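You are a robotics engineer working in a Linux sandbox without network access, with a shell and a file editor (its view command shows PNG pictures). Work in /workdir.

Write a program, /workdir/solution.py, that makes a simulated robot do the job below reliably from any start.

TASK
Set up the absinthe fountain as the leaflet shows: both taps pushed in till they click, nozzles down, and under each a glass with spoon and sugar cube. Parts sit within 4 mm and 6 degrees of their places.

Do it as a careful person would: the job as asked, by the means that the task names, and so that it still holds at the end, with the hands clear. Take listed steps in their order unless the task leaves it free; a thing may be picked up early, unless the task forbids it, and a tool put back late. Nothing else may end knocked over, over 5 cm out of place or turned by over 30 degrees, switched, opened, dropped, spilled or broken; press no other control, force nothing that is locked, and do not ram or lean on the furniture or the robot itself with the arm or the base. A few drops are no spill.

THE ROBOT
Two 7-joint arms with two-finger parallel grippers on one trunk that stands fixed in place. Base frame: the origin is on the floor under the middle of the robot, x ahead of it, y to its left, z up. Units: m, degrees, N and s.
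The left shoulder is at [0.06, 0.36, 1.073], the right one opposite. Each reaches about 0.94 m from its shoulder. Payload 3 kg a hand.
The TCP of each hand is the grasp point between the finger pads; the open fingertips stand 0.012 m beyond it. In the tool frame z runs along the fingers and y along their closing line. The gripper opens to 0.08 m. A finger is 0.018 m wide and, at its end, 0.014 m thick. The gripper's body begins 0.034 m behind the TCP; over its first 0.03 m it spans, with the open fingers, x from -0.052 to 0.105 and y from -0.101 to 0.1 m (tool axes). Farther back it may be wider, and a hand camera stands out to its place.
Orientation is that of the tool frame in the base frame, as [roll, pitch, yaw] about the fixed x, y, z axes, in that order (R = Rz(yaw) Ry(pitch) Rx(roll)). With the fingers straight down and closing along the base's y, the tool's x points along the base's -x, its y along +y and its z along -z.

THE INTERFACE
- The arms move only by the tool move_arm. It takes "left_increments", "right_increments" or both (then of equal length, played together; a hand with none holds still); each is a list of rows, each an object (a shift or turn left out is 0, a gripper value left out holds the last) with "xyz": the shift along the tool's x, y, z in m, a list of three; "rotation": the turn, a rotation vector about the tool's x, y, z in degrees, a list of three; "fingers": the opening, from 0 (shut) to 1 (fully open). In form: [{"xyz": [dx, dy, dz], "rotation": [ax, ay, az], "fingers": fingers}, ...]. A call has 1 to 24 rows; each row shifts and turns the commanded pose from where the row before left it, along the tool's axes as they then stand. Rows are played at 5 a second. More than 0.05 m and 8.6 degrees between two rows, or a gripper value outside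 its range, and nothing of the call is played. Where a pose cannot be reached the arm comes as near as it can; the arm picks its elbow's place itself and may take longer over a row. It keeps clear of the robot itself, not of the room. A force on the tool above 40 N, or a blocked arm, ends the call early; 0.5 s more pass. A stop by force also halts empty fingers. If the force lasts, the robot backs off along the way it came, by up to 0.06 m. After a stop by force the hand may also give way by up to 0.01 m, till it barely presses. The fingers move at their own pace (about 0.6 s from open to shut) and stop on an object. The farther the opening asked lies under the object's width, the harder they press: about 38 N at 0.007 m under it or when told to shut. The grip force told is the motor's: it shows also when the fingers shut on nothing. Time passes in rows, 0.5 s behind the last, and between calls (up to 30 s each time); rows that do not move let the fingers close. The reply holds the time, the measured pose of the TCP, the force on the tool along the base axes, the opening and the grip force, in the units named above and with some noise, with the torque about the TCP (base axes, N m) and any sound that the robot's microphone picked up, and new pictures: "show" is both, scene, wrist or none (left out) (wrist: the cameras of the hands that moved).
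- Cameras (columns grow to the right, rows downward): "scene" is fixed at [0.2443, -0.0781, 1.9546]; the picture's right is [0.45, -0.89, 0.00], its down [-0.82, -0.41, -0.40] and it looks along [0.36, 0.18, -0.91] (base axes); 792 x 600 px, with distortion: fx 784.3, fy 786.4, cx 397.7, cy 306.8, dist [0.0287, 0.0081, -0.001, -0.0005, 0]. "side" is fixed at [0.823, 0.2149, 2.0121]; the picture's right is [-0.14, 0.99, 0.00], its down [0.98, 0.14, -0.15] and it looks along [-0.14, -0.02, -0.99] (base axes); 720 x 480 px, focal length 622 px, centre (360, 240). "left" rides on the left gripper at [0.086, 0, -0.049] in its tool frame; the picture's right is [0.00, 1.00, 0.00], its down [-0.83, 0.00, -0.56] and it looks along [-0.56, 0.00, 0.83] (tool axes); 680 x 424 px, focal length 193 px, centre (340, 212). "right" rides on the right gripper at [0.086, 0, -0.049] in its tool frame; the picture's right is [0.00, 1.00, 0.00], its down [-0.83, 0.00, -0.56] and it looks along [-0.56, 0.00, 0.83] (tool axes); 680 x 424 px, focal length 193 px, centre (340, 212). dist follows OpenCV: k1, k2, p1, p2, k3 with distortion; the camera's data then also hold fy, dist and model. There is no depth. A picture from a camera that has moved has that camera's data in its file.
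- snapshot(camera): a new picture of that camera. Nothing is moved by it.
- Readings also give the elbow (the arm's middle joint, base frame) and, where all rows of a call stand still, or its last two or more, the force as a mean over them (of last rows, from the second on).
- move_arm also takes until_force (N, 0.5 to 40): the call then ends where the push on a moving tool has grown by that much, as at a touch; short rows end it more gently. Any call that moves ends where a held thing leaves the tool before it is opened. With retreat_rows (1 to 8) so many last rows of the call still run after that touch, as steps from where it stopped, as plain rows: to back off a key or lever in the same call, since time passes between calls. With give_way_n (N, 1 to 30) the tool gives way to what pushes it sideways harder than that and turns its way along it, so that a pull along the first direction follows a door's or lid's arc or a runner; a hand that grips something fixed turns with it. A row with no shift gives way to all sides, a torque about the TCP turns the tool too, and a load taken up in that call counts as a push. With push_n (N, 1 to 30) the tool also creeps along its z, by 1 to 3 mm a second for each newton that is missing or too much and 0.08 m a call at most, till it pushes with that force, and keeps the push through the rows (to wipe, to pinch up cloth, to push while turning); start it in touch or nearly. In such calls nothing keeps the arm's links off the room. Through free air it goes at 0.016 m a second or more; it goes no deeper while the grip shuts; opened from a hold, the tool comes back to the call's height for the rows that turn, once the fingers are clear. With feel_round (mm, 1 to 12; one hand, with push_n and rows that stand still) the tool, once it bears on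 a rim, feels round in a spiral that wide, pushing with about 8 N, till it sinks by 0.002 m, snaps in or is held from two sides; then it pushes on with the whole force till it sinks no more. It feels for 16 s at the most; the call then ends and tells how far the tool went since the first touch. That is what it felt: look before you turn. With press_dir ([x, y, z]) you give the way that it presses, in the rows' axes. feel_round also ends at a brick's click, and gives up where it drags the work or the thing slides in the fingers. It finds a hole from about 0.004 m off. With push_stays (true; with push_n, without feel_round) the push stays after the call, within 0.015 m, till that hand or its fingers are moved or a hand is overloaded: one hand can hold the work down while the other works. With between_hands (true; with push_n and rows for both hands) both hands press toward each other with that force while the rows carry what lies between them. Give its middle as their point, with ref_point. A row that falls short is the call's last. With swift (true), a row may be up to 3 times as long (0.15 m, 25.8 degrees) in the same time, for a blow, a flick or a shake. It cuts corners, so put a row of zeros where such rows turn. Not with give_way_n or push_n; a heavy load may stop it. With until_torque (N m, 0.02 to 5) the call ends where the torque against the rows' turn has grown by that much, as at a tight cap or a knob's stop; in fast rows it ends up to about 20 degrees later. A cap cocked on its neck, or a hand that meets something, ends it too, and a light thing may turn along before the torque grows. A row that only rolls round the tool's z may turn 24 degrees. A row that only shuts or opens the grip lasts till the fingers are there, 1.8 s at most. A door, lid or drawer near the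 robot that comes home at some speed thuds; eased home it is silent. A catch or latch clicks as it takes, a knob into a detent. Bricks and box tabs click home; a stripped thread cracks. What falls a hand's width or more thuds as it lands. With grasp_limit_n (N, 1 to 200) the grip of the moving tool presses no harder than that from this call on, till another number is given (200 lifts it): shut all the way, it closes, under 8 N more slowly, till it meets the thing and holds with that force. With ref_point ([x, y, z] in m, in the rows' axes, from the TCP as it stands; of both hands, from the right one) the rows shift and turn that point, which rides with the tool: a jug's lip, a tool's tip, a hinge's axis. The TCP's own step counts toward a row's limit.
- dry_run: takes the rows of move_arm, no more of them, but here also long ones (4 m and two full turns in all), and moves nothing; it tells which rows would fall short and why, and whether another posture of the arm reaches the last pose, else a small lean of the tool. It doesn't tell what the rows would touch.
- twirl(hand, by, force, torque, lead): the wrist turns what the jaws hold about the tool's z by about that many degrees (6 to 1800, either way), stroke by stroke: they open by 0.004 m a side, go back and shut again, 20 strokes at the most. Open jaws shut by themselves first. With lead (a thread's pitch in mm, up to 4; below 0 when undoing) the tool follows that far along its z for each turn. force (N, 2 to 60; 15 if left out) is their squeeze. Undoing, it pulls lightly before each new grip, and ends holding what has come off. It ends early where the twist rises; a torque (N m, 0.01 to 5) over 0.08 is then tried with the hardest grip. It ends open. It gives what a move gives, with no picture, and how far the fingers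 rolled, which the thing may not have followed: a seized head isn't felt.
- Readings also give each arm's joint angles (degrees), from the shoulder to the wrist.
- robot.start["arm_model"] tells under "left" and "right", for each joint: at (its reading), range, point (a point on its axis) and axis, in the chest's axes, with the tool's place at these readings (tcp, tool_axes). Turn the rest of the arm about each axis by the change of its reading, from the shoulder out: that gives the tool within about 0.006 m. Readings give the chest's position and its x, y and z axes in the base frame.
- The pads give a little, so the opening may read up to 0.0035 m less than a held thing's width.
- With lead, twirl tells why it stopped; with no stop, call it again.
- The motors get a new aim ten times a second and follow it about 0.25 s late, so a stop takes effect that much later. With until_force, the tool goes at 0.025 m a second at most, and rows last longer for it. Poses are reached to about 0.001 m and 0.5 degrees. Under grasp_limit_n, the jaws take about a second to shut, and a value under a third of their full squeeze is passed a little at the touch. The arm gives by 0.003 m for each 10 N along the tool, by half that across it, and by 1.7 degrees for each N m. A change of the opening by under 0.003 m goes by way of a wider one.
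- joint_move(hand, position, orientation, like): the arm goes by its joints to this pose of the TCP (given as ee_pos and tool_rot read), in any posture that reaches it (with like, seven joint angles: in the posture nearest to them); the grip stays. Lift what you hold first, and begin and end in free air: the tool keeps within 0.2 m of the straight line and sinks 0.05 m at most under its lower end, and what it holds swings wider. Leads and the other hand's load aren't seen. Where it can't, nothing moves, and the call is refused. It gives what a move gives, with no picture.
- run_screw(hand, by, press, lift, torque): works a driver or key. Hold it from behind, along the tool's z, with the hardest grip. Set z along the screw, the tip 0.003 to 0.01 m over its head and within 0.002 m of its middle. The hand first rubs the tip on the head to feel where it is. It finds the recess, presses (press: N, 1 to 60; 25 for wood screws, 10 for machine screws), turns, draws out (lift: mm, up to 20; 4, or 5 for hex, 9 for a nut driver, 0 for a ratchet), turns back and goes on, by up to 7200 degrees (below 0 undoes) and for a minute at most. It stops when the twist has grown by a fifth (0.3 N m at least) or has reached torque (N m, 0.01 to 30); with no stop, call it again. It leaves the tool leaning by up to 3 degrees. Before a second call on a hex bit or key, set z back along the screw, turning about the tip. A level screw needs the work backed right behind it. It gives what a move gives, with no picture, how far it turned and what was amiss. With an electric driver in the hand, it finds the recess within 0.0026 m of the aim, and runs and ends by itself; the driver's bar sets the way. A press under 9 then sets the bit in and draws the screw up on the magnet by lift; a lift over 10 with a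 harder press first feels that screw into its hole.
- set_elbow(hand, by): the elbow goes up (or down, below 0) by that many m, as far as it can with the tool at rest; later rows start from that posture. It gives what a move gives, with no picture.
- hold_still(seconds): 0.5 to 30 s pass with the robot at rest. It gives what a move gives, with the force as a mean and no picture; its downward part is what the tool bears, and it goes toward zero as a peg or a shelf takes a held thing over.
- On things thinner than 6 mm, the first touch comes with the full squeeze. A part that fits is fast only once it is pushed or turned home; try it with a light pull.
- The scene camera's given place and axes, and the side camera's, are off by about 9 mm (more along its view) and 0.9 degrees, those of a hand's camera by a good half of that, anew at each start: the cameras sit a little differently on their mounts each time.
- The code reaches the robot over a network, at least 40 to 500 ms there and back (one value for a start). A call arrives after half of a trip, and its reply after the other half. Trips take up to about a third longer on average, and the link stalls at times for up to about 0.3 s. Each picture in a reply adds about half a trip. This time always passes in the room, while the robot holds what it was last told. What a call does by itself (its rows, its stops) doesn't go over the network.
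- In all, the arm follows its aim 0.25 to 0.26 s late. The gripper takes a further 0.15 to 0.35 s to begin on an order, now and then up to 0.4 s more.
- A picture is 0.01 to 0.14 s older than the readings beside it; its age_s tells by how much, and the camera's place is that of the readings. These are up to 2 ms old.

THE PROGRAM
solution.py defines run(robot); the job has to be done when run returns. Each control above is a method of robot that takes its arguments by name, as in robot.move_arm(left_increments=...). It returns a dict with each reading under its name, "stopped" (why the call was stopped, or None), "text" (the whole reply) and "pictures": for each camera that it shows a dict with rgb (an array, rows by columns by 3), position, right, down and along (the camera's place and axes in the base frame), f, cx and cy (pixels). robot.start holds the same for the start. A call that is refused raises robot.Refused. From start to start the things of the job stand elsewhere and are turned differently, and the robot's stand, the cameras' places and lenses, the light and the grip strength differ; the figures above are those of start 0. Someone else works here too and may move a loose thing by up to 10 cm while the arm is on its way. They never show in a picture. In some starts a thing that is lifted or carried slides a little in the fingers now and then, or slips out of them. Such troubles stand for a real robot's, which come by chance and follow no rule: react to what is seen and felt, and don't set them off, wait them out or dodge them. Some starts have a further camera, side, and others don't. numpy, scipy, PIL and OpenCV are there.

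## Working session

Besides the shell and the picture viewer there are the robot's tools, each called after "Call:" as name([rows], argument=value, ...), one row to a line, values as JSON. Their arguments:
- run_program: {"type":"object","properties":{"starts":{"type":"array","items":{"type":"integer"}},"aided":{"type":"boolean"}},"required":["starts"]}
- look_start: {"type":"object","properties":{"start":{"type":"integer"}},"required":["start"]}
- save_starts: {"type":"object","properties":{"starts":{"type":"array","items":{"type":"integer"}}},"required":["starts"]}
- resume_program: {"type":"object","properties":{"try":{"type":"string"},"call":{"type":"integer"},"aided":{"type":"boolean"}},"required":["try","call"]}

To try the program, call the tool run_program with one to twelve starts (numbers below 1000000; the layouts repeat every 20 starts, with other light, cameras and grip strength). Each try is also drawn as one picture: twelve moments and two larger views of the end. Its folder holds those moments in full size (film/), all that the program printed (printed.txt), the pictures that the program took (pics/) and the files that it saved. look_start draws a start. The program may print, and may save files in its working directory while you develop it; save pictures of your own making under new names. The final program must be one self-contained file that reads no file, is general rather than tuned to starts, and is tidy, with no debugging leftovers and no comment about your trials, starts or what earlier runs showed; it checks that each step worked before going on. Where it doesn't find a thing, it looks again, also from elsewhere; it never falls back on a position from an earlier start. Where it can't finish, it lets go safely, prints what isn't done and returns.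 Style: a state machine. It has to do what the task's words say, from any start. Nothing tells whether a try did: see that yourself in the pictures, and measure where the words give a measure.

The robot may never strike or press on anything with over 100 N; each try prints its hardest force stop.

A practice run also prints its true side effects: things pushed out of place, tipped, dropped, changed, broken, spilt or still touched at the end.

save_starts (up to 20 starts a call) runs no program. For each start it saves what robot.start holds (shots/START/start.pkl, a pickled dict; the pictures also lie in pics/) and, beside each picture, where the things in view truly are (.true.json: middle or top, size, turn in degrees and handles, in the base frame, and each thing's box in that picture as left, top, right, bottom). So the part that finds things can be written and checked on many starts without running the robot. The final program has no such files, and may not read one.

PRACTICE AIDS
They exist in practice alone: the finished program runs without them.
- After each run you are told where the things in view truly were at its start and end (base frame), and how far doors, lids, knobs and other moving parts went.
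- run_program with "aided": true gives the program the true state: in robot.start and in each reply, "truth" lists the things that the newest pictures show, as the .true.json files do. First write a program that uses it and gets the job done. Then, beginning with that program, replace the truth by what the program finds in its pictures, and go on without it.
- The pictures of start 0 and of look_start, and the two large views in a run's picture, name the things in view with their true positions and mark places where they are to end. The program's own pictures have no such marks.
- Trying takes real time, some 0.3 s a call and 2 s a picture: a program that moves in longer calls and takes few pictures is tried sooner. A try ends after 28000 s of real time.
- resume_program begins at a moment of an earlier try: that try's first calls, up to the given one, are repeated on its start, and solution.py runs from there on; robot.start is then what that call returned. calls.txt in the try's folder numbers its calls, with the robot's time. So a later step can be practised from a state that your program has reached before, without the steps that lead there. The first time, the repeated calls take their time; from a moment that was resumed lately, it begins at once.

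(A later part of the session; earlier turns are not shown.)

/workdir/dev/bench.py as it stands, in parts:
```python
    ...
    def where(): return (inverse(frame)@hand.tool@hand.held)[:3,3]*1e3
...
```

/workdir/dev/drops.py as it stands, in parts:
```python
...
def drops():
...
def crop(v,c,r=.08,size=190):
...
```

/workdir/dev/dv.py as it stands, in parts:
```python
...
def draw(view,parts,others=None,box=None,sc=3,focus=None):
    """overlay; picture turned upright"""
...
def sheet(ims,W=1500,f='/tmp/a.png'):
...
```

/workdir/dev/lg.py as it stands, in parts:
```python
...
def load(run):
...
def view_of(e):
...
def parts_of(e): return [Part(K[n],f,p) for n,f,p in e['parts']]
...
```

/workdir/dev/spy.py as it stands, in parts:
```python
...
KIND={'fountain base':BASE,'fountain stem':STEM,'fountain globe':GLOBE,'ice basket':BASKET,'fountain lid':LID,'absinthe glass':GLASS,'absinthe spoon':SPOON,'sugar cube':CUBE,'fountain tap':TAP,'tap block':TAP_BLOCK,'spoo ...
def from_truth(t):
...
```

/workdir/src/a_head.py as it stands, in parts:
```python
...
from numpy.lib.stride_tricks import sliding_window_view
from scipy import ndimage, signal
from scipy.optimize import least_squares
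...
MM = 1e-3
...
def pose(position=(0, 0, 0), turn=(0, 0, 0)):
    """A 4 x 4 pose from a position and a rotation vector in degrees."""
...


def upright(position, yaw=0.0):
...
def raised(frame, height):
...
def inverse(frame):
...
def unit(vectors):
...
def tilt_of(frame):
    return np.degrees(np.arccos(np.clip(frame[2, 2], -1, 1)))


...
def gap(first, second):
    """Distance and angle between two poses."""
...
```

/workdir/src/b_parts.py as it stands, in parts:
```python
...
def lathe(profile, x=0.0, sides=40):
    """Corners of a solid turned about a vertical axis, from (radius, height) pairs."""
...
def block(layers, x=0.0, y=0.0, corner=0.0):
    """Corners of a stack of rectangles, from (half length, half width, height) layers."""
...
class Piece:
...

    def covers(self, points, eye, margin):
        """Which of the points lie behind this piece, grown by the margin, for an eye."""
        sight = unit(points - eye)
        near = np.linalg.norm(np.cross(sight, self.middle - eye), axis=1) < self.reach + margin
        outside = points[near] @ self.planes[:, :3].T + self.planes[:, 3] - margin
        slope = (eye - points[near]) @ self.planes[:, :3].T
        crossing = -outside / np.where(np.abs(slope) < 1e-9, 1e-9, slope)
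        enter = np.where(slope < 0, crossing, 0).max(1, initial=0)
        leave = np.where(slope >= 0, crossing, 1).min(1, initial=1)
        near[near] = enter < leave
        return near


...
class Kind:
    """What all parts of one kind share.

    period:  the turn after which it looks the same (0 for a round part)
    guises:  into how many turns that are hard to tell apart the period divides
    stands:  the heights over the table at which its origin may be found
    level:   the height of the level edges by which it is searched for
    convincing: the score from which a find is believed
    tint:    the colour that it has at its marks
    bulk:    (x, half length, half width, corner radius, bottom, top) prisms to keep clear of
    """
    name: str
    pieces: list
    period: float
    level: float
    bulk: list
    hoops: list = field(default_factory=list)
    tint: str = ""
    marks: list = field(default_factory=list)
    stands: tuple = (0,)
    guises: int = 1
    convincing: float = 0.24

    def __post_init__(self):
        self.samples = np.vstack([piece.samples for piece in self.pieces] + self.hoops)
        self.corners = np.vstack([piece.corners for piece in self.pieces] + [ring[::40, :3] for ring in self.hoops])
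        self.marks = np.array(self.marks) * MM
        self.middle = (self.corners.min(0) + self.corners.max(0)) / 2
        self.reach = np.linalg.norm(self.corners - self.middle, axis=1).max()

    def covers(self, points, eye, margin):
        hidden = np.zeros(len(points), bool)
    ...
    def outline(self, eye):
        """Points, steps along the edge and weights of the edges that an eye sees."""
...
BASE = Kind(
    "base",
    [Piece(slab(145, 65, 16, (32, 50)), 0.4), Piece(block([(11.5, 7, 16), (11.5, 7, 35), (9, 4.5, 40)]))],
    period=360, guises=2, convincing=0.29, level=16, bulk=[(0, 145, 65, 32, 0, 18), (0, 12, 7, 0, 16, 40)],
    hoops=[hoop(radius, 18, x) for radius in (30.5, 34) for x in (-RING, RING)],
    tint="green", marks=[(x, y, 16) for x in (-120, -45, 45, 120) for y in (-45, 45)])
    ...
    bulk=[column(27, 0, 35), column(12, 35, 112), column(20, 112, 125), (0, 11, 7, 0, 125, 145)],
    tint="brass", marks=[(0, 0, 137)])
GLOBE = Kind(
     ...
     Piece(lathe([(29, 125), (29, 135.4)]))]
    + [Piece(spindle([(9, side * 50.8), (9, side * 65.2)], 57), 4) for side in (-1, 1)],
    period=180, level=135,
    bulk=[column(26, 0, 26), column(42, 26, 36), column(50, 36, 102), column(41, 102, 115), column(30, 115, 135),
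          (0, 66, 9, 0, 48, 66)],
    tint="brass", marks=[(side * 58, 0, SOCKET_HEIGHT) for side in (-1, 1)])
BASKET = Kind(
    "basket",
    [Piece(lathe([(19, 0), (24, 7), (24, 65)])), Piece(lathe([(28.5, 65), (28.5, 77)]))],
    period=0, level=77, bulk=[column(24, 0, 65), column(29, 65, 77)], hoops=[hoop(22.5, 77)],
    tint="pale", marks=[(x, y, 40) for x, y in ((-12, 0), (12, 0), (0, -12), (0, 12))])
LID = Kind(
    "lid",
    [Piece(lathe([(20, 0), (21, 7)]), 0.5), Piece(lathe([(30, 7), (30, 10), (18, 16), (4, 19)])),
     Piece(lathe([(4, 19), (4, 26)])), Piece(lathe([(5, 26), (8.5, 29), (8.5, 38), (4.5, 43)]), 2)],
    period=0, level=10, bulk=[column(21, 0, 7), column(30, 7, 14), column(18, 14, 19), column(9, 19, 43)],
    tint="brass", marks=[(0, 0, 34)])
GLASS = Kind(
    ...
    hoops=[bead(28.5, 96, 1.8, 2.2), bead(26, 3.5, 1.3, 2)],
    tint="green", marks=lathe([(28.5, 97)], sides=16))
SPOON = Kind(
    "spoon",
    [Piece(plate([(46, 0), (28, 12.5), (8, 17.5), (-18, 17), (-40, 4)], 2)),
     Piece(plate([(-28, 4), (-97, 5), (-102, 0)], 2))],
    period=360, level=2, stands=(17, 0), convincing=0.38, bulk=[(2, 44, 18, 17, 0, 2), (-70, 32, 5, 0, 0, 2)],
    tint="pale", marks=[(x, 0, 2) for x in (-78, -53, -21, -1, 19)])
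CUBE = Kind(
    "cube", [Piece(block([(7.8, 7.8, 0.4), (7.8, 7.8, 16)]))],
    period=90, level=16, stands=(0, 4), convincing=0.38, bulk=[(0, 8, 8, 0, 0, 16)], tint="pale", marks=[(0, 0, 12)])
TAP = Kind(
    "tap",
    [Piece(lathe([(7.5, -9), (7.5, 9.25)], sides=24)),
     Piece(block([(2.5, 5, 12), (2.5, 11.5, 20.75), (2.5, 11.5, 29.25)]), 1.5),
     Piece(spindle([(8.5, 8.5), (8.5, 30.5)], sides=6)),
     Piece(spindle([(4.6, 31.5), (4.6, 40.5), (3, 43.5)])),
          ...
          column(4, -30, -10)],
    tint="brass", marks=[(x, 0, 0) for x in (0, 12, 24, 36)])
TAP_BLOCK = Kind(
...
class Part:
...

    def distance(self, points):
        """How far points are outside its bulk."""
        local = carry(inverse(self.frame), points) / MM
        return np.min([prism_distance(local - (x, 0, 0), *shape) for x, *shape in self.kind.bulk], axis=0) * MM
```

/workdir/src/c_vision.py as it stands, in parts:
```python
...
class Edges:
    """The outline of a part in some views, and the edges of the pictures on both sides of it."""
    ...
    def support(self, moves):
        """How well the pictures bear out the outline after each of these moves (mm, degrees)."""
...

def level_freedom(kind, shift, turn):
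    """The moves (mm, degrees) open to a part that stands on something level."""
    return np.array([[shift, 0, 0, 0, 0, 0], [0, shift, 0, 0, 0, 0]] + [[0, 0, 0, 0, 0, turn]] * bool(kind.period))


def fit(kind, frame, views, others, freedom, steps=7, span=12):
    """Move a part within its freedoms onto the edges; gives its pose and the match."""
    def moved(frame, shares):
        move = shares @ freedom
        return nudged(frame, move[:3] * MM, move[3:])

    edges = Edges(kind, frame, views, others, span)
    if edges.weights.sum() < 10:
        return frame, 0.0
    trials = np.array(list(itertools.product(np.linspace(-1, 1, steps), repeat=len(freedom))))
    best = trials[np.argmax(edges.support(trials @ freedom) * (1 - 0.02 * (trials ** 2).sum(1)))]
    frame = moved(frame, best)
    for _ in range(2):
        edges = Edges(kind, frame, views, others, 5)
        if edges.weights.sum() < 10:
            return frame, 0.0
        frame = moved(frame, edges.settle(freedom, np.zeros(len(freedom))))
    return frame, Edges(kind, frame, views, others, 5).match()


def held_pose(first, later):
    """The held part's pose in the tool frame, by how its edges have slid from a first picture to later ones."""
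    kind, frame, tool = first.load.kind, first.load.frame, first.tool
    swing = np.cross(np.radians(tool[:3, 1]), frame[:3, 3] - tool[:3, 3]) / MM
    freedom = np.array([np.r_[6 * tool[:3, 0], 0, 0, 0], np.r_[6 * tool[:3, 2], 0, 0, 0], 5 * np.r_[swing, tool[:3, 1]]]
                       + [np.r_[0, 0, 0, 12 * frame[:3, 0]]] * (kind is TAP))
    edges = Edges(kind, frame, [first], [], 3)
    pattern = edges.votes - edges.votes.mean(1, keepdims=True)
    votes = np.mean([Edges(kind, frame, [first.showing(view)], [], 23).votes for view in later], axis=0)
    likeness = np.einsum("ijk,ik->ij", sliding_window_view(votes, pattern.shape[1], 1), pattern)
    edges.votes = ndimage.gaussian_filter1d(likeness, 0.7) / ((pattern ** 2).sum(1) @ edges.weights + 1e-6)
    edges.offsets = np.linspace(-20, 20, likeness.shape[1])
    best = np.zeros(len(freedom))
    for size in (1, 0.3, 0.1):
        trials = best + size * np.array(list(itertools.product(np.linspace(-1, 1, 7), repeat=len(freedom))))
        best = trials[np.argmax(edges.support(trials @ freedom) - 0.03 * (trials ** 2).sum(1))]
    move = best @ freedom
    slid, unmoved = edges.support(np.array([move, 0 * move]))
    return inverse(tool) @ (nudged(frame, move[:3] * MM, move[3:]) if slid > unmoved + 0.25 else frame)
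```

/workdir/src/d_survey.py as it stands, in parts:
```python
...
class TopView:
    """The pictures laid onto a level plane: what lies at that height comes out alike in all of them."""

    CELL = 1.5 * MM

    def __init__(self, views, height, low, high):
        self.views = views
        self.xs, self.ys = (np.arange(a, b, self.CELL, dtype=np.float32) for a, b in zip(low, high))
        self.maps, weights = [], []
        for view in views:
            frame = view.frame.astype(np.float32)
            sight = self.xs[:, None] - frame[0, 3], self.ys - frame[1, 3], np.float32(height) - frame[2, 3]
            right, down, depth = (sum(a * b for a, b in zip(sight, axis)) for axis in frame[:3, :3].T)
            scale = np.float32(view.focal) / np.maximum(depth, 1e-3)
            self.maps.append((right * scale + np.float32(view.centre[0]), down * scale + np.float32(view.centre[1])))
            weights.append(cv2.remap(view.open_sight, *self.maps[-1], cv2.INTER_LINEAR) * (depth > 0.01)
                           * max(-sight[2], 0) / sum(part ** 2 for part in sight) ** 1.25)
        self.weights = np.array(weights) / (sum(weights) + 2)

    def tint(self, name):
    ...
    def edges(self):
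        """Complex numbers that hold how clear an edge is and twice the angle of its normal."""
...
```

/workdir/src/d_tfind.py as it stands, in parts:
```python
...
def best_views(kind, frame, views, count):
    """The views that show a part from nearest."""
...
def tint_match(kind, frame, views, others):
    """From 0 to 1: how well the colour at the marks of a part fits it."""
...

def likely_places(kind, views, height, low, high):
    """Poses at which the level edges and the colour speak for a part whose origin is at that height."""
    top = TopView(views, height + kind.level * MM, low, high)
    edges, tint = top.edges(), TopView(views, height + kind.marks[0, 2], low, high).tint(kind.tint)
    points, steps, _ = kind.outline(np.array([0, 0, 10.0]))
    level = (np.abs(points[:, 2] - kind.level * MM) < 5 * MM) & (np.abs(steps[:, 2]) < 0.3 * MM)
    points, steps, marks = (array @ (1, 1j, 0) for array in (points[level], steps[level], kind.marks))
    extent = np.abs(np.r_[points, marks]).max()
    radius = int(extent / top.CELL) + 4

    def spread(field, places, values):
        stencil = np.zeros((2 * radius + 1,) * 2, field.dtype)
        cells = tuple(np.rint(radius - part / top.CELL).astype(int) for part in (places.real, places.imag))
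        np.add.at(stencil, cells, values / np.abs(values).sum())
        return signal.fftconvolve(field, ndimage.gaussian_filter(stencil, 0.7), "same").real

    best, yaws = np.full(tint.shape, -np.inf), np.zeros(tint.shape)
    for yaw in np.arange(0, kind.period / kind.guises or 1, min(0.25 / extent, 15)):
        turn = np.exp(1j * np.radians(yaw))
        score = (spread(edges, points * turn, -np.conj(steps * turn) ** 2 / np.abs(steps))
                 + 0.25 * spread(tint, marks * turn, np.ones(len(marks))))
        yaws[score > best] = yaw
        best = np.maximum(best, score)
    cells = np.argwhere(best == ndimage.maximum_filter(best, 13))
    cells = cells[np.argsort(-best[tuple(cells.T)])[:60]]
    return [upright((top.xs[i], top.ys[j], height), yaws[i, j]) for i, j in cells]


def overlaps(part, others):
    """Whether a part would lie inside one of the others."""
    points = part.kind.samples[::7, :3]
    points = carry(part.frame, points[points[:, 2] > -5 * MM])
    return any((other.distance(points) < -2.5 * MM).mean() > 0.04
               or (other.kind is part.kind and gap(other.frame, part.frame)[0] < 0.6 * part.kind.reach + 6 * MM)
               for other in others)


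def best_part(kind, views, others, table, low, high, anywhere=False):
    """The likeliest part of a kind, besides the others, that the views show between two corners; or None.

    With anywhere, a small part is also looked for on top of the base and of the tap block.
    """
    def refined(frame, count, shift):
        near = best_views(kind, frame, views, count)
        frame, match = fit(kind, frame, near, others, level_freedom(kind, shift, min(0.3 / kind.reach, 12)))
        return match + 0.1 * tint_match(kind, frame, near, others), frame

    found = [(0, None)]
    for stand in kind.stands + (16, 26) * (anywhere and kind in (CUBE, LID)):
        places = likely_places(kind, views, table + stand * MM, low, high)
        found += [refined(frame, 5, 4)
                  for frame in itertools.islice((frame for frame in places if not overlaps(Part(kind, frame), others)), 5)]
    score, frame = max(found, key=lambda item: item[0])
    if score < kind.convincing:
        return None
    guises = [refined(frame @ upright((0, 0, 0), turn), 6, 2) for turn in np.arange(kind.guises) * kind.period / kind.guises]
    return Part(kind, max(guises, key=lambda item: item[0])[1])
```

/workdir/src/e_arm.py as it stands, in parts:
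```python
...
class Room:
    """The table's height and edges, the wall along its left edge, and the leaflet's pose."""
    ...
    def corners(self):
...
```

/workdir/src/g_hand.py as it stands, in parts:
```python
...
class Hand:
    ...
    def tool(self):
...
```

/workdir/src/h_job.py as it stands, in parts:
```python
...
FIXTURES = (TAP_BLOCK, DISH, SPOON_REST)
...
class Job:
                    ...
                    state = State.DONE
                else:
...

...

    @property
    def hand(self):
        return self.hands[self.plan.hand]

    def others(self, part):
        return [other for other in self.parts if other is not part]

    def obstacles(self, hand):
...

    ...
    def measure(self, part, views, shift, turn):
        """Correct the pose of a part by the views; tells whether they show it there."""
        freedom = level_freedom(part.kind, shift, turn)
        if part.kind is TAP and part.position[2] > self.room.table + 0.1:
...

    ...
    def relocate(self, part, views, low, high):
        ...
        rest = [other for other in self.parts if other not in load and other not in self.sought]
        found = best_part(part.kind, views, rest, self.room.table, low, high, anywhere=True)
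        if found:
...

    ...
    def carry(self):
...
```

```bash
cd /workdir && ls runs/024_start42 runs/024_start42/film | head -40; sed -n 58,70p runs/024_start42/trace.txt | cut -c1-170; sed -n 78,88p runs/024_start51/trace.txt | cut -c1-170; sed -n 38,56p runs/024_start52/trace.txt | cut -c1-170; sed -n 3,14p runs/022_start4/trace.txt | cut -c1-170; sed -n 50,60p runs/022_start4/trace.txt | cut -c1-170; sed -n 85,93p runs/024_start45/trace.txt | cut -c1-170
```

```text
runs/024_start42:
calls.txt
film
film.png
log.pkls
pics
printed.txt
room.pkl
solution.py
trace.txt

runs/024_start42/film:
00_0s.png
01_28s.png
02_52s.png
03_115s.png
04_146s.png
05_194s.png
06_243s.png
07_302s.png
08_377s.png
09_494s.png
10_610s.png
11_719s.png
     measure base 2 m0.32 d [0.9 1.1 0. ] -0.2 err[ 0.9  0.9 -1.1] yaw0.1 tilt0
     stop 278 row 12 (right hand): asked;  [] [-0.4  1.2  0.4]
     lower 0.5
     measure glass 2 m0.38 d [-0.2 -0.1  0. ] 0.0 err[-0.2 -0.6 -1.1] yaw0.0 tilt0
8 left glass@0.79,-0.10>0.78,0.31:L36(-45>-66)3.2 call 284 t584 cpu2
     measure glass 2 m0.35 d [ 0.7 -0.2  0. ] 0.0 err[ 0.  -0.6 -1.1] yaw0.0 tilt0
     held glass w59.5 err[-0.7 -0.3 -1.1] yaw0.0 tilt0
     stop 307 row 7 (left hand): the held thing left the tool; the command [] [-0.9  0.1  1. ]
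   SETBACK carry the left hand did not get through (stopped in row 7 (left hand): the held thing left the tool; the commanded pose is now the measured one)
   recover 307
   search 310
     measure dish 3 m0.27 d [-1.8  0.1  0. ] -0.2 err[-2.3 -0.  -1.1] yaw-0.1 tilt0
     measure cube 3 m0.50 d [ 0.5 -0.2  0. ] 0.9 err[ 0.4  0.1 -1.1] yaw-0.1 tilt0
     stop 335 row 18 (left hand): asked; t [] [ 0.2 -0.4  0.4]
     lower -0.7
     measure spoon 2 m0.43 d [0.4 0.1 0. ] 0.2 err[ 0.8  0.2 -0. ] yaw-0.2 tilt0
11 right spoon@0.60,0.02>0.76,0.09:L10(-26>-6)3.1 call 341 t572 cpu1
     measure spoon 2 m0.60 d [0.4 0.5 0. ] 0.2 err[ 0.7  0.4 -0. ] yaw0.3 tilt0
     held spoon w9.3 err[ 0.7  0.3 -0. ] yaw0.1 tilt0
     stop 358 row 17 (left hand): the held thing left the tool; the comman ['heard: thud'] [-0.5  0.7 -1.4]
   SETBACK carry the left hand did not get through (stopped in row 17 (left hand): the held thing left the tool; the commanded pose is now the measured one)
   recover 358
   search 361
     measure base 3 m0.30 d [0.6 0.9 0. ] 0.5 err[ 1.1 -0.4 -0. ] yaw0.0 tilt0
     measure basket 2 m0.50 d [ 0.4 -0.2  0. ] 0.0 err[ 0.4  0.6 -0.6] yaw0.0 tilt0
5 lid@0.81,0.50>0.79,0.28:L0(60>53)2.2 call 209 t376 cpu1
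     measure lid 2 m0.45 d [-0.1  0.1  0. ] 0.0 err[ 0.3  0.6 -0.6] yaw0.0 tilt0
     held lid w17.0 err[ 0.5  0.5 -0.6] yaw0.0 tilt0
   SETBACK carry the lid is not in the fingers
   recover 229
   search 232
6 lid@0.80,0.50>0.79,0.28:L0(180>173)2.2 call 240 t420 cpu1
     measure lid 2 m0.40 d [-1.1  0.3  0. ] 0.0 err[-0.2  0.3 -0.6] yaw0.0 tilt0
     held lid w17.4 err[-0.2  0.4 -0.6] yaw0.0 tilt0
     stop 262 row 22 (left hand): the held thing left the tool; the comman ['heard: thud'] [ 0.  0. -1.]
   SETBACK carry the left hand did not get through (stopped in row 22 (left hand): the held thing left the tool; the commanded pose is now the measured one)
   recover 262
   search 265
     measure base 3 m0.33 d [ 0.7 -0.2  0. ] 0.2 err[ 0.4 -0.5 -0.6] yaw0.2 tilt0
7 lid@0.74,0.50>0.79,0.28:L0(-60>-67)2.0 call 281 t486 cpu1
     measure lid 2 m0.45 d [ 0.4 -0.3  0. ] 0.0 err[ 0.  -0.4 -0.6] yaw0.0 tilt0
     held lid w17.1 err[-0.3 -0.1 -0.6] yaw0.0 tilt0
     held lid w17.1 err[-0.2  0.1  0.1] yaw0.0 tilt0
       [-0. ,  1. ,  0. ,  0.2],
       [ 0.9,  0. ,  0.5,  0.9],
       [ 0. ,  0. ,  0. ,  1. ]]))
1 ~cube@0.85,0.09>0.58,-0.10:L36(-151>179)3.6 call 32 t57 cpu9
     measure cube 2 m0.52 d [-0.1  0.4  0. ] 0.4 err[ 0.1  0.1 -0.4] yaw0.0 tilt0
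     held cube w15.7 err[ 0.1  0.1 -0.4] yaw0.3 tilt0
     stop 50 row 22 (left hand): the held thing left the tool; the comman [] [ 0.7 -1.1 -1.2]
   SETBACK carry the left hand did not get through (stopped in row 22 (left hand): the held thing left the tool; the commanded pose is now the measured one)
   recover 50
   search 52
     measure dish 3 m0.31 d [1.4 0.7 0. ] -0.1 err[ 1.4  0.4 -0.4] yaw0.2 tilt0
     measure cube 3 m0.50 d [-0.2 -0.1  0. ] -0.7 err[ 0.7  0.1 -0.4] yaw-2.2 tilt0
     measure lid 2 m0.54 d [-0.  -1.1  0. ] 0.0 err[0.1 0.1 0.6] yaw0.0 tilt0
6 right glass@0.73,-0.27>0.75,0.07:R36(75>74)1.9 call 208 t372 cpu2
     measure glass 2 m0.22 d [-0.2 -0.1  0. ] 0.0 err[ 0.1  0.7 -0.4] yaw0.0 tilt0
     held glass w58.1 err[ 0.   0.7 -0.4] yaw0.0 tilt0
     stop 227 row 5 (right hand): the held thing left the tool; the comman [] [0.6 0.3 0.2]
   SETBACK carry the right hand did not get through (stopped in row 5 (right hand): the held thing left the tool; the commanded pose is now the measured one)
   recover 227
   search 229
     measure dish 3 m0.21 d [-3.6 -2.9  0. ] -0.6 err[-2.2 -2.4 -0.4] yaw-0.3 tilt0
7 right glass@0.88,-0.16>0.75,0.07:R36(60>59)1.9 call 238 t420 cpu3
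     measure glass 2 m0.27 d [2.  1.1 0. ] 0.0 err[ 0.8  1.1 -0.4] yaw0.0 tilt0
     measure glass 2 m0.22 d [-2.6  0.5  0. ] 0.0 err[-3.1 -0.3  0.6] yaw0.0 tilt0
     stop 379 row 17 (right hand): asked;  [] [ 0.5 -0.3  0.2]
     lower -0.9
     measure spoon 2 m0.59 d [ 0.2 -1.2  0. ] -0.3 err[ 0.6 -0.2  0.6] yaw-0.4 tilt0
12 right cube@0.79,-0.21>0.75,0.01:R24(95>90)3.1 call 385 t601 cpu2
     measure cube 2 m0.40 d [ 0.  -0.7  0. ] -1.9 err[-0.1 -0.2  0.6] yaw-0.4 tilt0
     stop 404 row 1 (right hand): the held thing left the tool; the comman [] [-0.3  0.1  0.5]
     held cube w15.4 err[ 0.5 -0.2  0.6] yaw-0.3 tilt0
     held cube w15.4 err[-0.1 -0.3  0.2] yaw-0.5 tilt0
```

```bash
cd /workdir && cat dev/findtest.py dev/bench.py; cp -r src /tmp/src_ctx5; mkdir -p dev/old && cp -r src dev/old/src_ctx5; export OMP_NUM_THREADS=1 OPENBLAS_NUM_THREADS=1; cat > /tmp/v.py <<'E'
exec(open('/workdir/dev/drops.py').read().split("if __name__")[0])
ims=[]
for name,k,g,t in drops():
    if name in('6.3','7.4','9.3','4.4'):
        for e in g: 
            v=view_of(e);ims.append(crop(v,t['centre'],.05,230))
sheet(ims,1410)
E
python3 /tmp/v.py
```

```text
import time,resource
exec(open('/workdir/dev/dv.py').read())
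_fit=fit;SC=[]
for st in map(int,sys.argv[1:]):
    V,cloud=survey_of(st);room=measure_room(V,cloud);T=truth_parts(st%20);P=[];out=[];t0=time.time()
    pickle.dump(vars(room),open(f'/workdir/dev/room{st%20}.pkl','wb'))
    for k in INVENTORY:
        p=best_part(k,V,P,room.table,*room.corners())
        tt=[q for q in T if q.kind is k]
        if not p: out.append(k.name+' NONE!!!');continue
        near=best_views(k,p.frame,V,5);sc=Edges(k,p.frame,near,P,5).match()+.1*tint_match(k,p.frame,near,P)
        P.append(p)
        if not tt: out.append(k.name[-5:]+' %.2f(?)'%sc);continue
        q=min(tt,key=lambda q:np.linalg.norm(q.position-p.position));d=(p.position-q.position)*1e3;a=wrap(yaw_of(p.frame)-yaw_of(q.frame),k.period) if k.period else 0
        out.append(k.name[-5:]+' %.2f'%sc+('(%.1f,%.1f,%.1f;%.0f)!!!'%(*d,a) if np.abs(d).max()>2 or abs(a)>5 else ''))
    print(st,'t%.0f'%(time.time()-t0),'MB',resource.getrusage(0).ru_maxrss//1024,' '.join(out),flush=True)
    del V,near

# ---- tap bench
_steps=leaflet_steps
def leaflet_steps():
    S=_steps()
    for s in S[3:11]: s.part=Part(s.kind,pose((5,5,5)),True)
    return S
Planner.clear_ahead=lambda self:None
Planner.scene_before0=Planner.scene_before
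def bench(self):
    hand,frame=self.hand,self.plan.goal.frame
    along,across=frame[:3,0],frame[:3,1:3]
    def where(): return (inverse(frame)@hand.tool@hand.held)[:3,3]*1e3
    for method in ('plain','give','round'):
        for off in ((0,0),(1.5,0),(-1.5,0),(0,1.5),(0,-1.5),(3,0),(-3,0),(0,3),(0,-3)):
            sh=across@np.array(off)*MM
            hand.settle(self.aimed(sh-.014*along),.2*MM);hand.sounds.clear();t=hand.readings['t']
            try:
                if method=='plain': st=hand.play(hand.rows([self.aimed(sh+.009*along)],1*MM),until_force=7)
                if method=='give': st=hand.play(hand.rows([self.aimed(sh+.009*along)],1*MM),until_force=7,give_way_n=1.5)
                if method=='round':
                    hand.move(self.aimed(sh-.012*along),stride=.002)
                    st=hand.play([{}]*4,push_n=5,feel_round=4,press_dir=(hand.tool[:3,:3].T@along).tolist())
            except self.hands['left'].robot.Refused as e: print('refused',e);break
            w=where();txt=[l[:150] for l in hand.readings['text'].split('\n') if 'felt' in l or 'feel' in l or 'gave' in l]
            print(method,off,w,'ang%.1f'%gap(hand.tool,self.aimed())[1],hand.reading('force')@frame[:3,:3],'stop' if st else '',[s[7:] for s in hand.sounds],'%.0fs'%(hand.readings['t']-t),txt if off in((0,0),(3,0)) else '',end=' ')
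            hand.sounds.clear()
            hand.move(shifted(hand.tool,(-14-w[0])*MM*along),stride=.002);print([s[7:] for s in hand.sounds])
        hand.look();print('  truth',[(t['name'][-5:],t['centre'],t['yaw'],t['tilt']) for t in SPY['truth'] if t['name'] in('fountain base','fountain globe')],err(TAP,hand.tool@hand.held),'aim',err(GLOBE,self.steps[2].part.frame))
    hand.load=None
    return State.DONE
Job.push_home=bench
```

View /tmp/a.png

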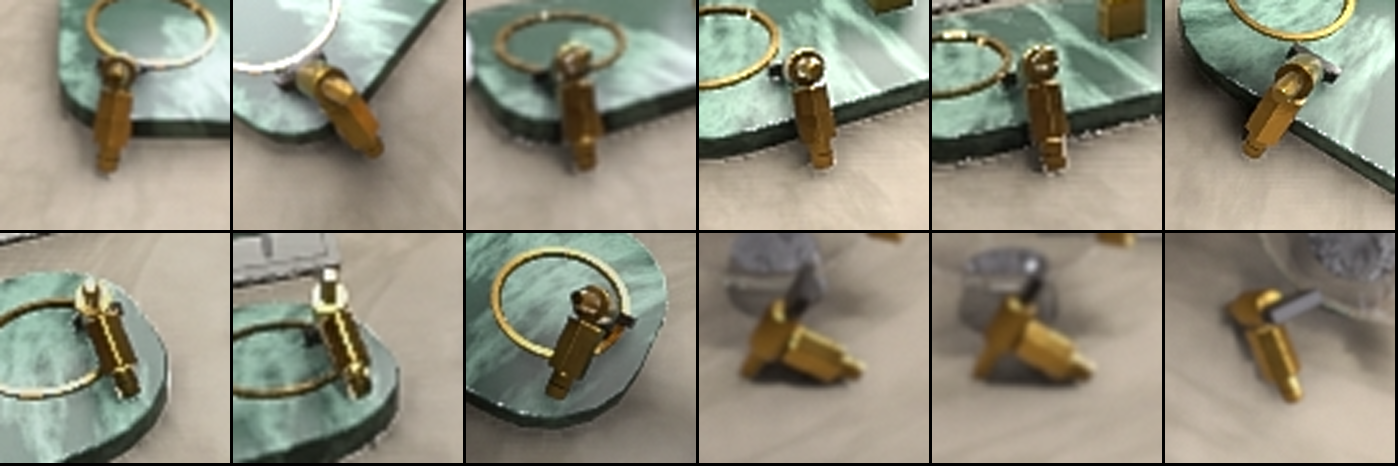

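```bash
cd /workdir && python3 - <<'E'
import re
def sub(f,a,b,n=1):
    s=open(f).read();assert s.count(a)>=1,(f,a);open(f,'w').write(s.replace(a,b,n))
f='src/b_parts.py'
sub(f,'''    bulk:    (x, half length''','''    falls:   the (tilt, turn about its own axis) pairs at which it may lie after a fall
    bulk:    (x, half length''')
sub(f,'''    convincing: float = 0.24
''','''    convincing: float = 0.24
    falls: list = field(default_factory=list)
''')
sub(f,'''    def covers(self, points, eye, margin):
        hidden = np.zeros(len(points), bool)
''','''    def resting(self, tilt, turn):
        """Its pose when it lies on the level zero, turned about its own axis and then tilted toward x."""
        frame = pose(turn=(0, tilt, 0)) @ upright((0, 0, 0), turn)
        return raised(frame, -carry(frame, self.samples[:, :3])[:, 2].min())

    def covers(self, points, eye, margin):
        hidden = np.zeros(len(points), bool)
''')
sub(f,'''    tint="brass", marks=[(0, 0, 137)])''','''    tint="brass", marks=[(0, 0, 137)], falls=[(93, 0), (93, 90)])''')
sub(f,'''for side in (-1, 1)])
BASKET''','''for side in (-1, 1)],
    falls=list(itertools.product((62, 90), range(30, 180, 30))))
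BASKET''')
sub(f,'''(0, -12), (0, 12))])''','''(0, -12), (0, 12))], falls=[(86, 0)])''')
sub(f,'''    tint="brass", marks=[(0, 0, 34)])''','''    tint="brass", marks=[(0, 0, 34)], falls=[(125, 0)])''')
sub(f,'''marks=lathe([(28.5, 97)], sides=16))''','''marks=lathe([(28.5, 97), (26, 4)], sides=12), falls=[(88, 0), (11, 0)])''')
sub(f,'''(-78, -53, -21, -1, 19)])''','''(-78, -53, -21, -1, 19)], falls=[(tilt, 0) for tilt in (-12, -6, 6, 12)])''')
sub(f,'''    tint="brass", marks=[(x, 0, 0) for x in (0, 12, 24, 36)])''','''    tint="brass", marks=[(x, 0, 0) for x in (0, 12, 24, 36)] + [(0, 0, -15), (0, 0, -25)],
    falls=[(tilt, turn) for tilt, step in ((30, 60), (60, 30), (90, 30), (120, 30), (147, 45)) for turn in range(0, 360, step)]
    + [(180, 0)])''')
sub(f,'''    def distance(self, points):''','''    @property
    def toppled(self):
        return tilt_of(self.frame) > 20

    def distance(self, points):''')
f='src/d_survey.py'
sub(f,'''    CELL = 1.5 * MM

    def __init__(self, views, height, low, high):''','''    def __init__(self, views, height, low, high, cell=1.5 * MM):''')
sub(f,'self.CELL, dtype','cell, dtype')
f='src/c_vision.py'
sub(f,'''def level_freedom(kind, shift, turn):
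    """The moves (mm, degrees) open to a part that stands on something level."""
    return np.array([[shift, 0, 0, 0, 0, 0], [0, shift, 0, 0, 0, 0]] + [[0, 0, 0, 0, 0, turn]] * bool(kind.period))


def fit(kind, frame, views, others, freedom, steps=7, span=12):''','''def swing(frame, point, turn):
    """The move (mm, degrees) that turns a pose about a point."""
    return np.r_[np.cross(np.radians(turn), frame[:3, 3] - point) / MM, turn]


def freedoms(kind, frame, shift, turn):
    """The moves (mm, degrees) open to a part: on the level if it stands upright, else in all ways."""
    moves = [[shift, 0, 0, 0, 0, 0], [0, shift, 0, 0, 0, 0]]
    if tilt_of(frame) < 0.01:
        return np.array(moves + [[0, 0, 0, 0, 0, turn]] * bool(kind.period))
    axes = frame[:3, :3].T[:3 if kind.period else 2]
    return np.array(moves + [[0, 0, 3, 0, 0, 0]] + [swing(frame, carry(frame, kind.middle), turn * axis) for axis in axes])


def fit(kind, frame, views, others, freedom, span=12):''')
sub(f,'np.linspace(-1, 1, steps), repeat=len(freedom))))\n    best = trials[np.argmax(edges.support(trials @ freedom) * (1','np.linspace(-1, 1, 7 if len(freedom) < 5 else 5), repeat=len(freedom))))\n    best = trials[np.argmax(edges.support(trials @ freedom) * (1')
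sub(f,'''    swing = np.cross(np.radians(tool[:3, 1]), frame[:3, 3] - tool[:3, 3]) / MM
    freedom = np.array([np.r_[6 * tool[:3, 0], 0, 0, 0], np.r_[6 * tool[:3, 2], 0, 0, 0], 5 * np.r_[swing, tool[:3, 1]]]
''','''    freedom = np.array([np.r_[6 * tool[:3, 0], 0, 0, 0], np.r_[6 * tool[:3, 2], 0, 0, 0], swing(frame, tool[:3, 3], 5 * tool[:3, 1])]
''')
f='src/d_tfind.py'
s=open(f).read()
a=s.index('def likely_places');b=s.index('def overlaps');c=s.index('def best_part')
s=s[:a]+'''class Layers:
    """The edges and colours that some views show in level slices through the room, between two corners."""

    def __init__(self, views, low, high, cell, reach):
        self.low, self.cell, self.border = low, cell, int(reach / cell) + 2
        self.top = lambda height: TopView(views, height, low, high, cell)
        self.edges = cache(lambda height: self.top(height).edges())
        self.along = cache(lambda height, angle: self.padded(-(self.edges(height) * np.exp(-2j * np.radians(angle))).real))
        self.tint = cache(lambda height, name: self.padded(self.top(height).tint(name)))

    def padded(self, layer):
        return np.pad(ndimage.gaussian_filter(np.float32(layer), 0.7), self.border)

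    def mean(self, layers, points):
        """For an origin in each cell: the mean of what the layers hold at points round it."""
        starts = np.rint(points[:, :2] / self.cell).astype(int) + self.border
        rows, columns = np.array(layers[0].shape) - 2 * self.border
        return sum(layer[i:i + rows, j:j + columns] for layer, (i, j) in zip(layers, starts)) / len(points)

    def likely_places(self, kind, rest):
        """Scores and poses at which the level edges and the colour speak for a part that rests in some way."""
        points, steps, _ = kind.outline(carry(inverse(rest), np.array([0, 0, 10.0])))
        standing = tilt_of(rest) == 0
        keep = np.abs(unit(steps) @ rest[2, :3]) < (0.2 if standing else 0.6)
        keep &= np.abs(points[:, 2] - kind.level * MM) < (5 * MM if standing else np.inf)
        keep = np.flatnonzero(keep)[::max(1, keep.sum() // (120 if standing else 50))]
        points, steps, marks = carry(rest, points[keep]), steps[keep] @ rest[:3, :3].T, carry(rest, kind.marks)
        levels, mark_levels = (np.rint(array[:, 2] / self.cell / 2) * self.cell * 2 for array in (points, marks))
        if standing:
            levels[:] = rest[2, 3] + kind.level * MM
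        extent = np.linalg.norm(points[:, :2], axis=1).max()
        yaws = np.arange(0, (kind.period / kind.guises or 1) if standing else 360, min(170 * self.cell / extent, 15))
        best, chosen = -np.inf, 0
        for yaw in yaws:
            turn = upright((0, 0, 0), yaw)
            angles = np.rint((np.degrees(np.arctan2(steps[:, 1], steps[:, 0])) + yaw) / 15) % 12 * 15
            score = (self.mean(list(map(self.along, levels, angles)), carry(turn, points))
                     + 0.25 * self.mean([self.tint(level, kind.tint) for level in mark_levels], carry(turn, marks)))
            best, chosen = np.maximum(best, score), np.where(score > best, yaw, chosen)
        cells = np.argwhere(best == ndimage.maximum_filter(best, int(0.02 / self.cell)))
        cells = cells[np.argsort(-best[tuple(cells.T)])[:60]]
        return [(best[i, j], upright((*(self.low + self.cell * np.array([i, j])), 0), chosen[i, j]) @ rest) for i, j in cells]


'''+s[b:c]+'''def best_part(kind, views, others, table, low, high, fallen=False):
    """The likeliest part of a kind, besides the others, that the views show between two corners; or None.

    One that may have fallen is also looked for on its side, and a small one on top of the base and of the tap block.
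    """
    def refined(frame, count, shift):
        near = best_views(kind, frame, views, count)
        frame, match = fit(kind, frame, near, others, freedoms(kind, frame, shift, min(0.3 / kind.reach, 12)))
        return match + 0.1 * tint_match(kind, frame, near, others) - 0.03 * (tilt_of(frame) > 0), frame

    def candidates(rests, cell, count):
        layers = Layers(views, low, high, cell, 2 * kind.reach)
        places = sorted((place for rest in rests for place in layers.likely_places(kind, rest)), key=lambda place: -place[0])
        free = (frame for _, frame in places if not overlaps(Part(kind, frame), others))
        return [refined(frame, 5, 4) for frame in itertools.islice(free, count)]

    found, tops = [(0, None)], (16, 26) * (fallen and kind in (CUBE, LID, SPOON, TAP))
    for stand in kind.stands + tops * (kind is not TAP):
        found += candidates([pose((0, 0, table + stand * MM))], 1.5 * MM, 5)
    if fallen and kind.falls:
        found += candidates([raised(kind.resting(*fall), table + stand * MM) for fall in kind.falls for stand in (0, *tops)], 2.5 * MM, 14)
    score, frame = max(found, key=lambda item: item[0])
    if score < kind.convincing:
        return None
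    guises = [refined(frame @ upright((0, 0, 0), turn), 6, 2) for turn in np.arange(kind.guises) * kind.period / kind.guises]
    return Part(kind, max(guises, key=lambda item: item[0])[1])


'''
open(f,'w').write(s)
sub('src/h_job.py','level_freedom(part.kind, shift, turn)','freedoms(part.kind, part.frame, shift, turn)')
sub('src/h_job.py','anywhere=True','fallen=True')
sub('src/a_head.py','ndimage, signal','ndimage')
sub('src/a_head.py','np.degrees(np.arccos(np.clip(frame[2, 2], -1, 1)))','np.degrees(np.arctan2(np.hypot(*frame[:2, 2]), frame[2, 2]))')
E
export OMP_NUM_THREADS=1 OPENBLAS_NUM_THREADS=1; (python3 dev/findtest.py 21 22 24 25 26 > /tmp/f1 2>&1 &); python3 dev/findtest.py 28 31 33 35 36; sleep 5; cat /tmp/f1
```

```text
28 t50 MB 569 base 0.48 block 0.50 dish 0.40 globe 0.42 stem 0.52 asket 0.37 glass 0.44 glass 0.43 tap 0.46 tap 0.44 spoon 0.69 spoon 0.64  rest 0.41 lid 0.55 cube 0.56 cube 0.55
31 t53 MB 1113 base 0.48 block 0.51 dish 0.39 globe 0.41 stem 0.50 asket 0.35 glass 0.41 glass 0.40 tap 0.44 tap 0.41 spoon 0.64 spoon 0.58  rest 0.37 lid 0.54 cube 0.57 cube 0.52
33 t50 MB 1113 base 0.49 block 0.49 dish 0.39 globe 0.43 stem 0.48 asket 0.47 glass 0.42 glass 0.42 tap 0.43 tap 0.43 spoon 0.61 spoon 0.61  rest 0.39 lid 0.38 cube 0.53 cube 0.52
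35 t53 MB 1113 base 0.46 block 0.47 dish 0.35 globe 0.42 stem 0.49 asket 0.36 glass 0.41 glass 0.40 tap 0.39 tap 0.38 spoon 0.64 spoon 0.60  rest 0.37 lid 0.35 cube 0.53 cube 0.50
36 t52 MB 1113 base 0.47 block 0.48 dish 0.42 globe 0.44 stem 0.54 asket 0.43 glass 0.39 glass 0.39 tap 0.44 tap 0.42 spoon 0.64 spoon 0.61  rest 0.33 lid 0.50 cube 0.56 cube 0.52
21 t51 MB 573 base 0.45 block 0.45(?) dish 0.41 globe 0.40 stem 0.48 asket 0.39 glass 0.42 glass 0.40 tap 0.43 tap 0.37 spoon 0.67 spoon 0.61  rest 0.41 lid 0.51 cube 0.57 cube 0.55
22 t51 MB 1089 base 0.42 block 0.44 dish 0.37 globe 0.43 stem 0.48 asket 0.32 glass 0.43 glass 0.41 tap 0.39 tap 0.37 spoon 0.62 spoon 0.60  rest 0.39 lid 0.44 cube 0.54 cube 0.51
24 t49 MB 1089 base 0.50 block 0.51 dish 0.39 globe 0.43 stem 0.56 asket 0.40 glass 0.38 glass 0.37 tap 0.42 tap 0.42 spoon 0.70 spoon 0.63  rest 0.35 lid 0.52 cube 0.63 cube 0.51
25 t52 MB 1089 base 0.49 block 0.55 dish 0.43 globe 0.43 stem 0.53 asket 0.39 glass 0.46 glass 0.45 tap 0.47 tap 0.43 spoon 0.72 spoon 0.70  rest 0.42 lid 0.52 cube 0.62 cube 0.59
26 t52 MB 1089 base 0.46 block 0.48 dish 0.41 globe 0.41 stem 0.50 asket 0.43 glass 0.39 glass 0.38 tap 0.45 tap 0.42 spoon 0.59 spoon 0.57  rest 0.38 lid 0.51 cube 0.59 cube 0.51
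```

```bash
cd /workdir && python3 - <<'E'
def sub(f,a,b,n=1):
    s=open(f).read();assert s.count(a)>=1,(f,a);open(f,'w').write(s.replace(a,b,n))
f='src/d_tfind.py'
s=open(f).read()
a=s.index('        self.low, self.cell, self.border');b=s.index('    def mean(self')
s=s[:a]+'''        border = int(reach / cell) + 2

        def padded(layer):
            return np.pad(ndimage.gaussian_filter(np.float32(layer), 0.7), border)

        edges = cache(lambda height: TopView(views, height, low, high, cell).edges())
        self.along = cache(lambda height, angle: padded(-(edges(height) * np.exp(-2j * np.radians(angle))).real))
        self.tint = cache(lambda height, name: padded(TopView(views, height, low, high, cell).tint(name)))
        self.low, self.cell, self.border = low, cell, border

'''+s[b:]
s=s.replace('''        return sum(layer[i:i + rows, j:j + columns] for layer, (i, j) in zip(layers, starts)) / len(points)
''','''        total = np.zeros((rows, columns), np.float32)
        for layer, (i, j) in zip(layers, starts):
            total += layer[i:i + rows, j:j + columns]
        return total / len(points)
''')
s=s.replace('''np.rint(array[:, 2] / self.cell / 2) * self.cell * 2 for''','''np.rint(array[:, 2] / 0.005) * 0.005 for''')
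s=s.replace("min(170 * self.cell / extent, 15))","min(200 * self.cell / extent, 15))")
open(f,'w').write(s)
E
export OMP_NUM_THREADS=1 OPENBLAS_NUM_THREADS=1; python3 -m cProfile -s tottime dev/findtest.py 28 2>&1 | head -24 | cut -c1-150
```

```text
28 t46 MB 392 base 0.48 block 0.50 dish 0.40 globe 0.42 stem 0.52 asket 0.37 glass 0.44 glass 0.43 tap 0.46 tap 0.44 spoon 0.69 spoon 0.64  rest 0.41 
         8540972 function calls (8523061 primitive calls) in 49.187 seconds

   Ordered by: internal time

   ncalls  tottime  percall  cumtime  percall filename:lineno(function)
     1736   15.135    0.009   15.230    0.009 <string>:777(mean)
   181572    2.672    0.000    2.672    0.000 {method 'reduce' of 'numpy.ufunc' objects}
     9968    2.573    0.000    2.573    0.000 {remap}
    15104    2.454    0.000    4.962    0.000 <string>:164(covers)
       21    1.413    0.067    4.505    0.215 <string>:713(edges)
    51669    1.292    0.000    3.950    0.000 numeric.py:1556(cross)
       47    1.234    0.026    2.823    0.060 <string>:695(__init__)
     2680    1.199    0.000   16.719    0.006 <string>:500(in_view)
     2680    1.076    0.000    3.955    0.001 <string>:480(edge_strength)
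       20    0.963    0.048   24.856    1.243 <string>:786(likely_places)
      125    0.945    0.008    1.121    0.009 <string>:520(support)
   313974    0.931    0.000    1.426    0.000 numeric.py:1420(normalize_axis_tuple)
      294    0.889    0.003    1.269    0.004 <string>:446(grain)
     2846    0.733    0.000    1.624    0.001 {built-in method builtins.sum}
   156363    0.667    0.000    2.368    0.000 numeric.py:1482(moveaxis)
     1250    0.636    0.001    0.867    0.001 <string>:532(peaks)
    78876    0.579    0.000    1.420    0.000 _linalg.py:2623(norm)
     3424    0.538    0.000    6.859    0.002 <string>:465(hidden)
```

```bash
cd /workdir && sed -i 's/\[pose((0, 0, table + stand \* MM))\], 1.5 \* MM, 5)/[pose((0, 0, table + stand * MM))], 2 * MM, 5)/' src/d_tfind.py && cat > dev/falltest.py <<'E'
import time
exec(open('/workdir/dev/drops.py').read().split("if __name__")[0])
CEN={SPOON:(-28,0,1),TAP:(18,0,-.4)}
ims=[]
for name,k,g,t in drops():
    if k.name not in sys.argv[2:] and name not in sys.argv[2:]: continue
    V=[view_of(e) for e in g];room=Room(**pickle.load(open(f'/workdir/runs/025_start{name[0]}/room.pkl','rb')))
    P=parts_of(g[0]);pt=g[0]['part'][1];O=[p for p in P if gap(p.frame,pt)[0]>1e-6]
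    # earlier drops are only known roughly: leave them out unless upright and right
    T=[from_truth(q) for e in g for q in e['truth'] if q['name'] in KIND and 'size' in q]
    O=[p for p in O if p.kind in (BASE,)+FIXTURES or any(q.kind is p.kind and gap(q.frame,p.frame)[0]<.005 for q in T)]
    c=np.array(t['centre']);t0=time.time()
    p=best_part(k,V,O,room.table,c[:2]-.13,c[:2]+.15,fallen=True)
    if not p: print(name,k.name,'NONE',t['tilt'],'t%.0f'%(time.time()-t0));continue
    near=best_views(k,p.frame,V,5);m=Edges(k,p.frame,near,O,5).match();tm=tint_match(k,p.frame,near,O)
    cen=carry(p.frame,np.array(CEN[k])*MM if k in CEN else k.middle)
    print(name,k.name,'m%.2f tint%.2f'%(m,tm),'err',((cen-c)*1e3).round(0),'tilt %.0f/%d'%(tilt_of(p.frame),t['tilt']),'t%.0f'%(time.time()-t0),flush=True)
    for v in near[:2]:
        im=draw(v,[p],O,sc=-170);cv2.putText(im,name,(2,12),0,.45,(0,255,255),1);ims.append(im)
sheet(ims,1400,f'/tmp/{sys.argv[1]}.png')
E
export OMP_NUM_THREADS=1 OPENBLAS_NUM_THREADS=1; (python3 dev/falltest.py b spoon glass stem globe basket lid > /tmp/f1 2>&1 &); python3 dev/falltest.py a tap; sleep 20; cat /tmp/f1
```

```text
0.3 tap m0.34 tint0.43 err [ 1. -3. -2.] tilt 81/89 t13
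0.4 tap m0.30 tint0.60 err [ 1. -1.  1.] tilt 84/90 t11
3.3 tap m0.38 tint0.65 err [ 0. -1.  0.] tilt 79/89 t14
3.4 tap m0.36 tint0.82 err [-2. -1. -0.] tilt 64/75 t13
4.3 tap m0.37 tint0.68 err [-1. -2. -0.] tilt 59/74 t13
4.4 tap m0.26 tint0.79 err [-3.  0.  4.] tilt 120/35 t14
6.3 tap m0.39 tint0.84 err [-1.  1.  3.] tilt 125/36 t13
6.4 tap m0.36 tint0.90 err [-2.  0.  2.] tilt 124/36 t12
7.3 tap m0.39 tint0.87 err [-0. -2. -1.] tilt 82/134 t11
7.4 tap m0.33 tint0.74 err [-1.  1.  2.] tilt 142/53 t12
9.3 tap m0.31 tint0.89 err [-3.  0. -1.] tilt 31/60 t13
9.4 tap m0.35 tint0.80 err [-2. 33. -4.] tilt 82/89 t13
0.1 spoon m0.56 tint0.47 err [0. 0. 0.] tilt 8/8 t12
0.2 spoon m0.59 tint0.51 err [ 1.  0. -0.] tilt 10/9 t11
0.5 lid m0.49 tint0.33 err [-0.  0.  0.] tilt 0/0 t4
0.6 basket m0.38 tint0.39 err [-0. -0.  1.] tilt 86/86 t3
0.7 glass m0.37 tint0.30 err [-1. -1. -0.] tilt 87/88 t5
0.10 globe m0.40 tint0.52 err [-0. -1.  0.] tilt 62/62 t21
3.1 spoon m0.63 tint0.77 err [ 1. -0.  0.] tilt 11/11 t11
3.2 spoon m0.65 tint0.67 err [0. 0. 1.] tilt 5/5 t11
3.6 basket NONE 86 t3
3.8 glass NONE 86 t5
3.9 stem NONE 93 t11
4.1 spoon m0.54 tint0.58 err [1. 0. 1.] tilt 0/0 t10
4.2 spoon m0.55 tint0.43 err [ 0. -0.  1.] tilt 0/0 t12
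4.5 lid m0.38 tint0.37 err [ 0. -0.  2.] tilt 0/0 t4
4.6 basket NONE 86 t3
4.7 glass m0.32 tint0.62 err [-0. -0.  1.] tilt 11/11 t5
4.9 stem NONE 93 t10
6.1 spoon m0.58 tint0.73 err [ 1. -0.  1.] tilt 0/0 t11
6.2 spoon m0.55 tint0.36 err [ 0. -0.  1.] tilt 0/0 t11
```

```bash
sleep 60; tail -n +20 /tmp/f1
```

```text
6.10 globe m0.40 tint0.58 err [-0. -0.  1.] tilt 0/0 t18
7.1 spoon m0.54 tint0.61 err [ 0. -1.  1.] tilt 0/0 t10
7.2 spoon m0.58 tint0.37 err [ 0. -0.  1.] tilt 0/0 t9
7.6 basket m0.37 tint0.55 err [-1. -1.  1.] tilt 87/86 t3
7.7 glass m0.33 tint0.31 err [-2. -0.  2.] tilt 88/88 t4
7.10 globe m0.30 tint0.55 err [10.  2. -6.] tilt 61/0 t21
```

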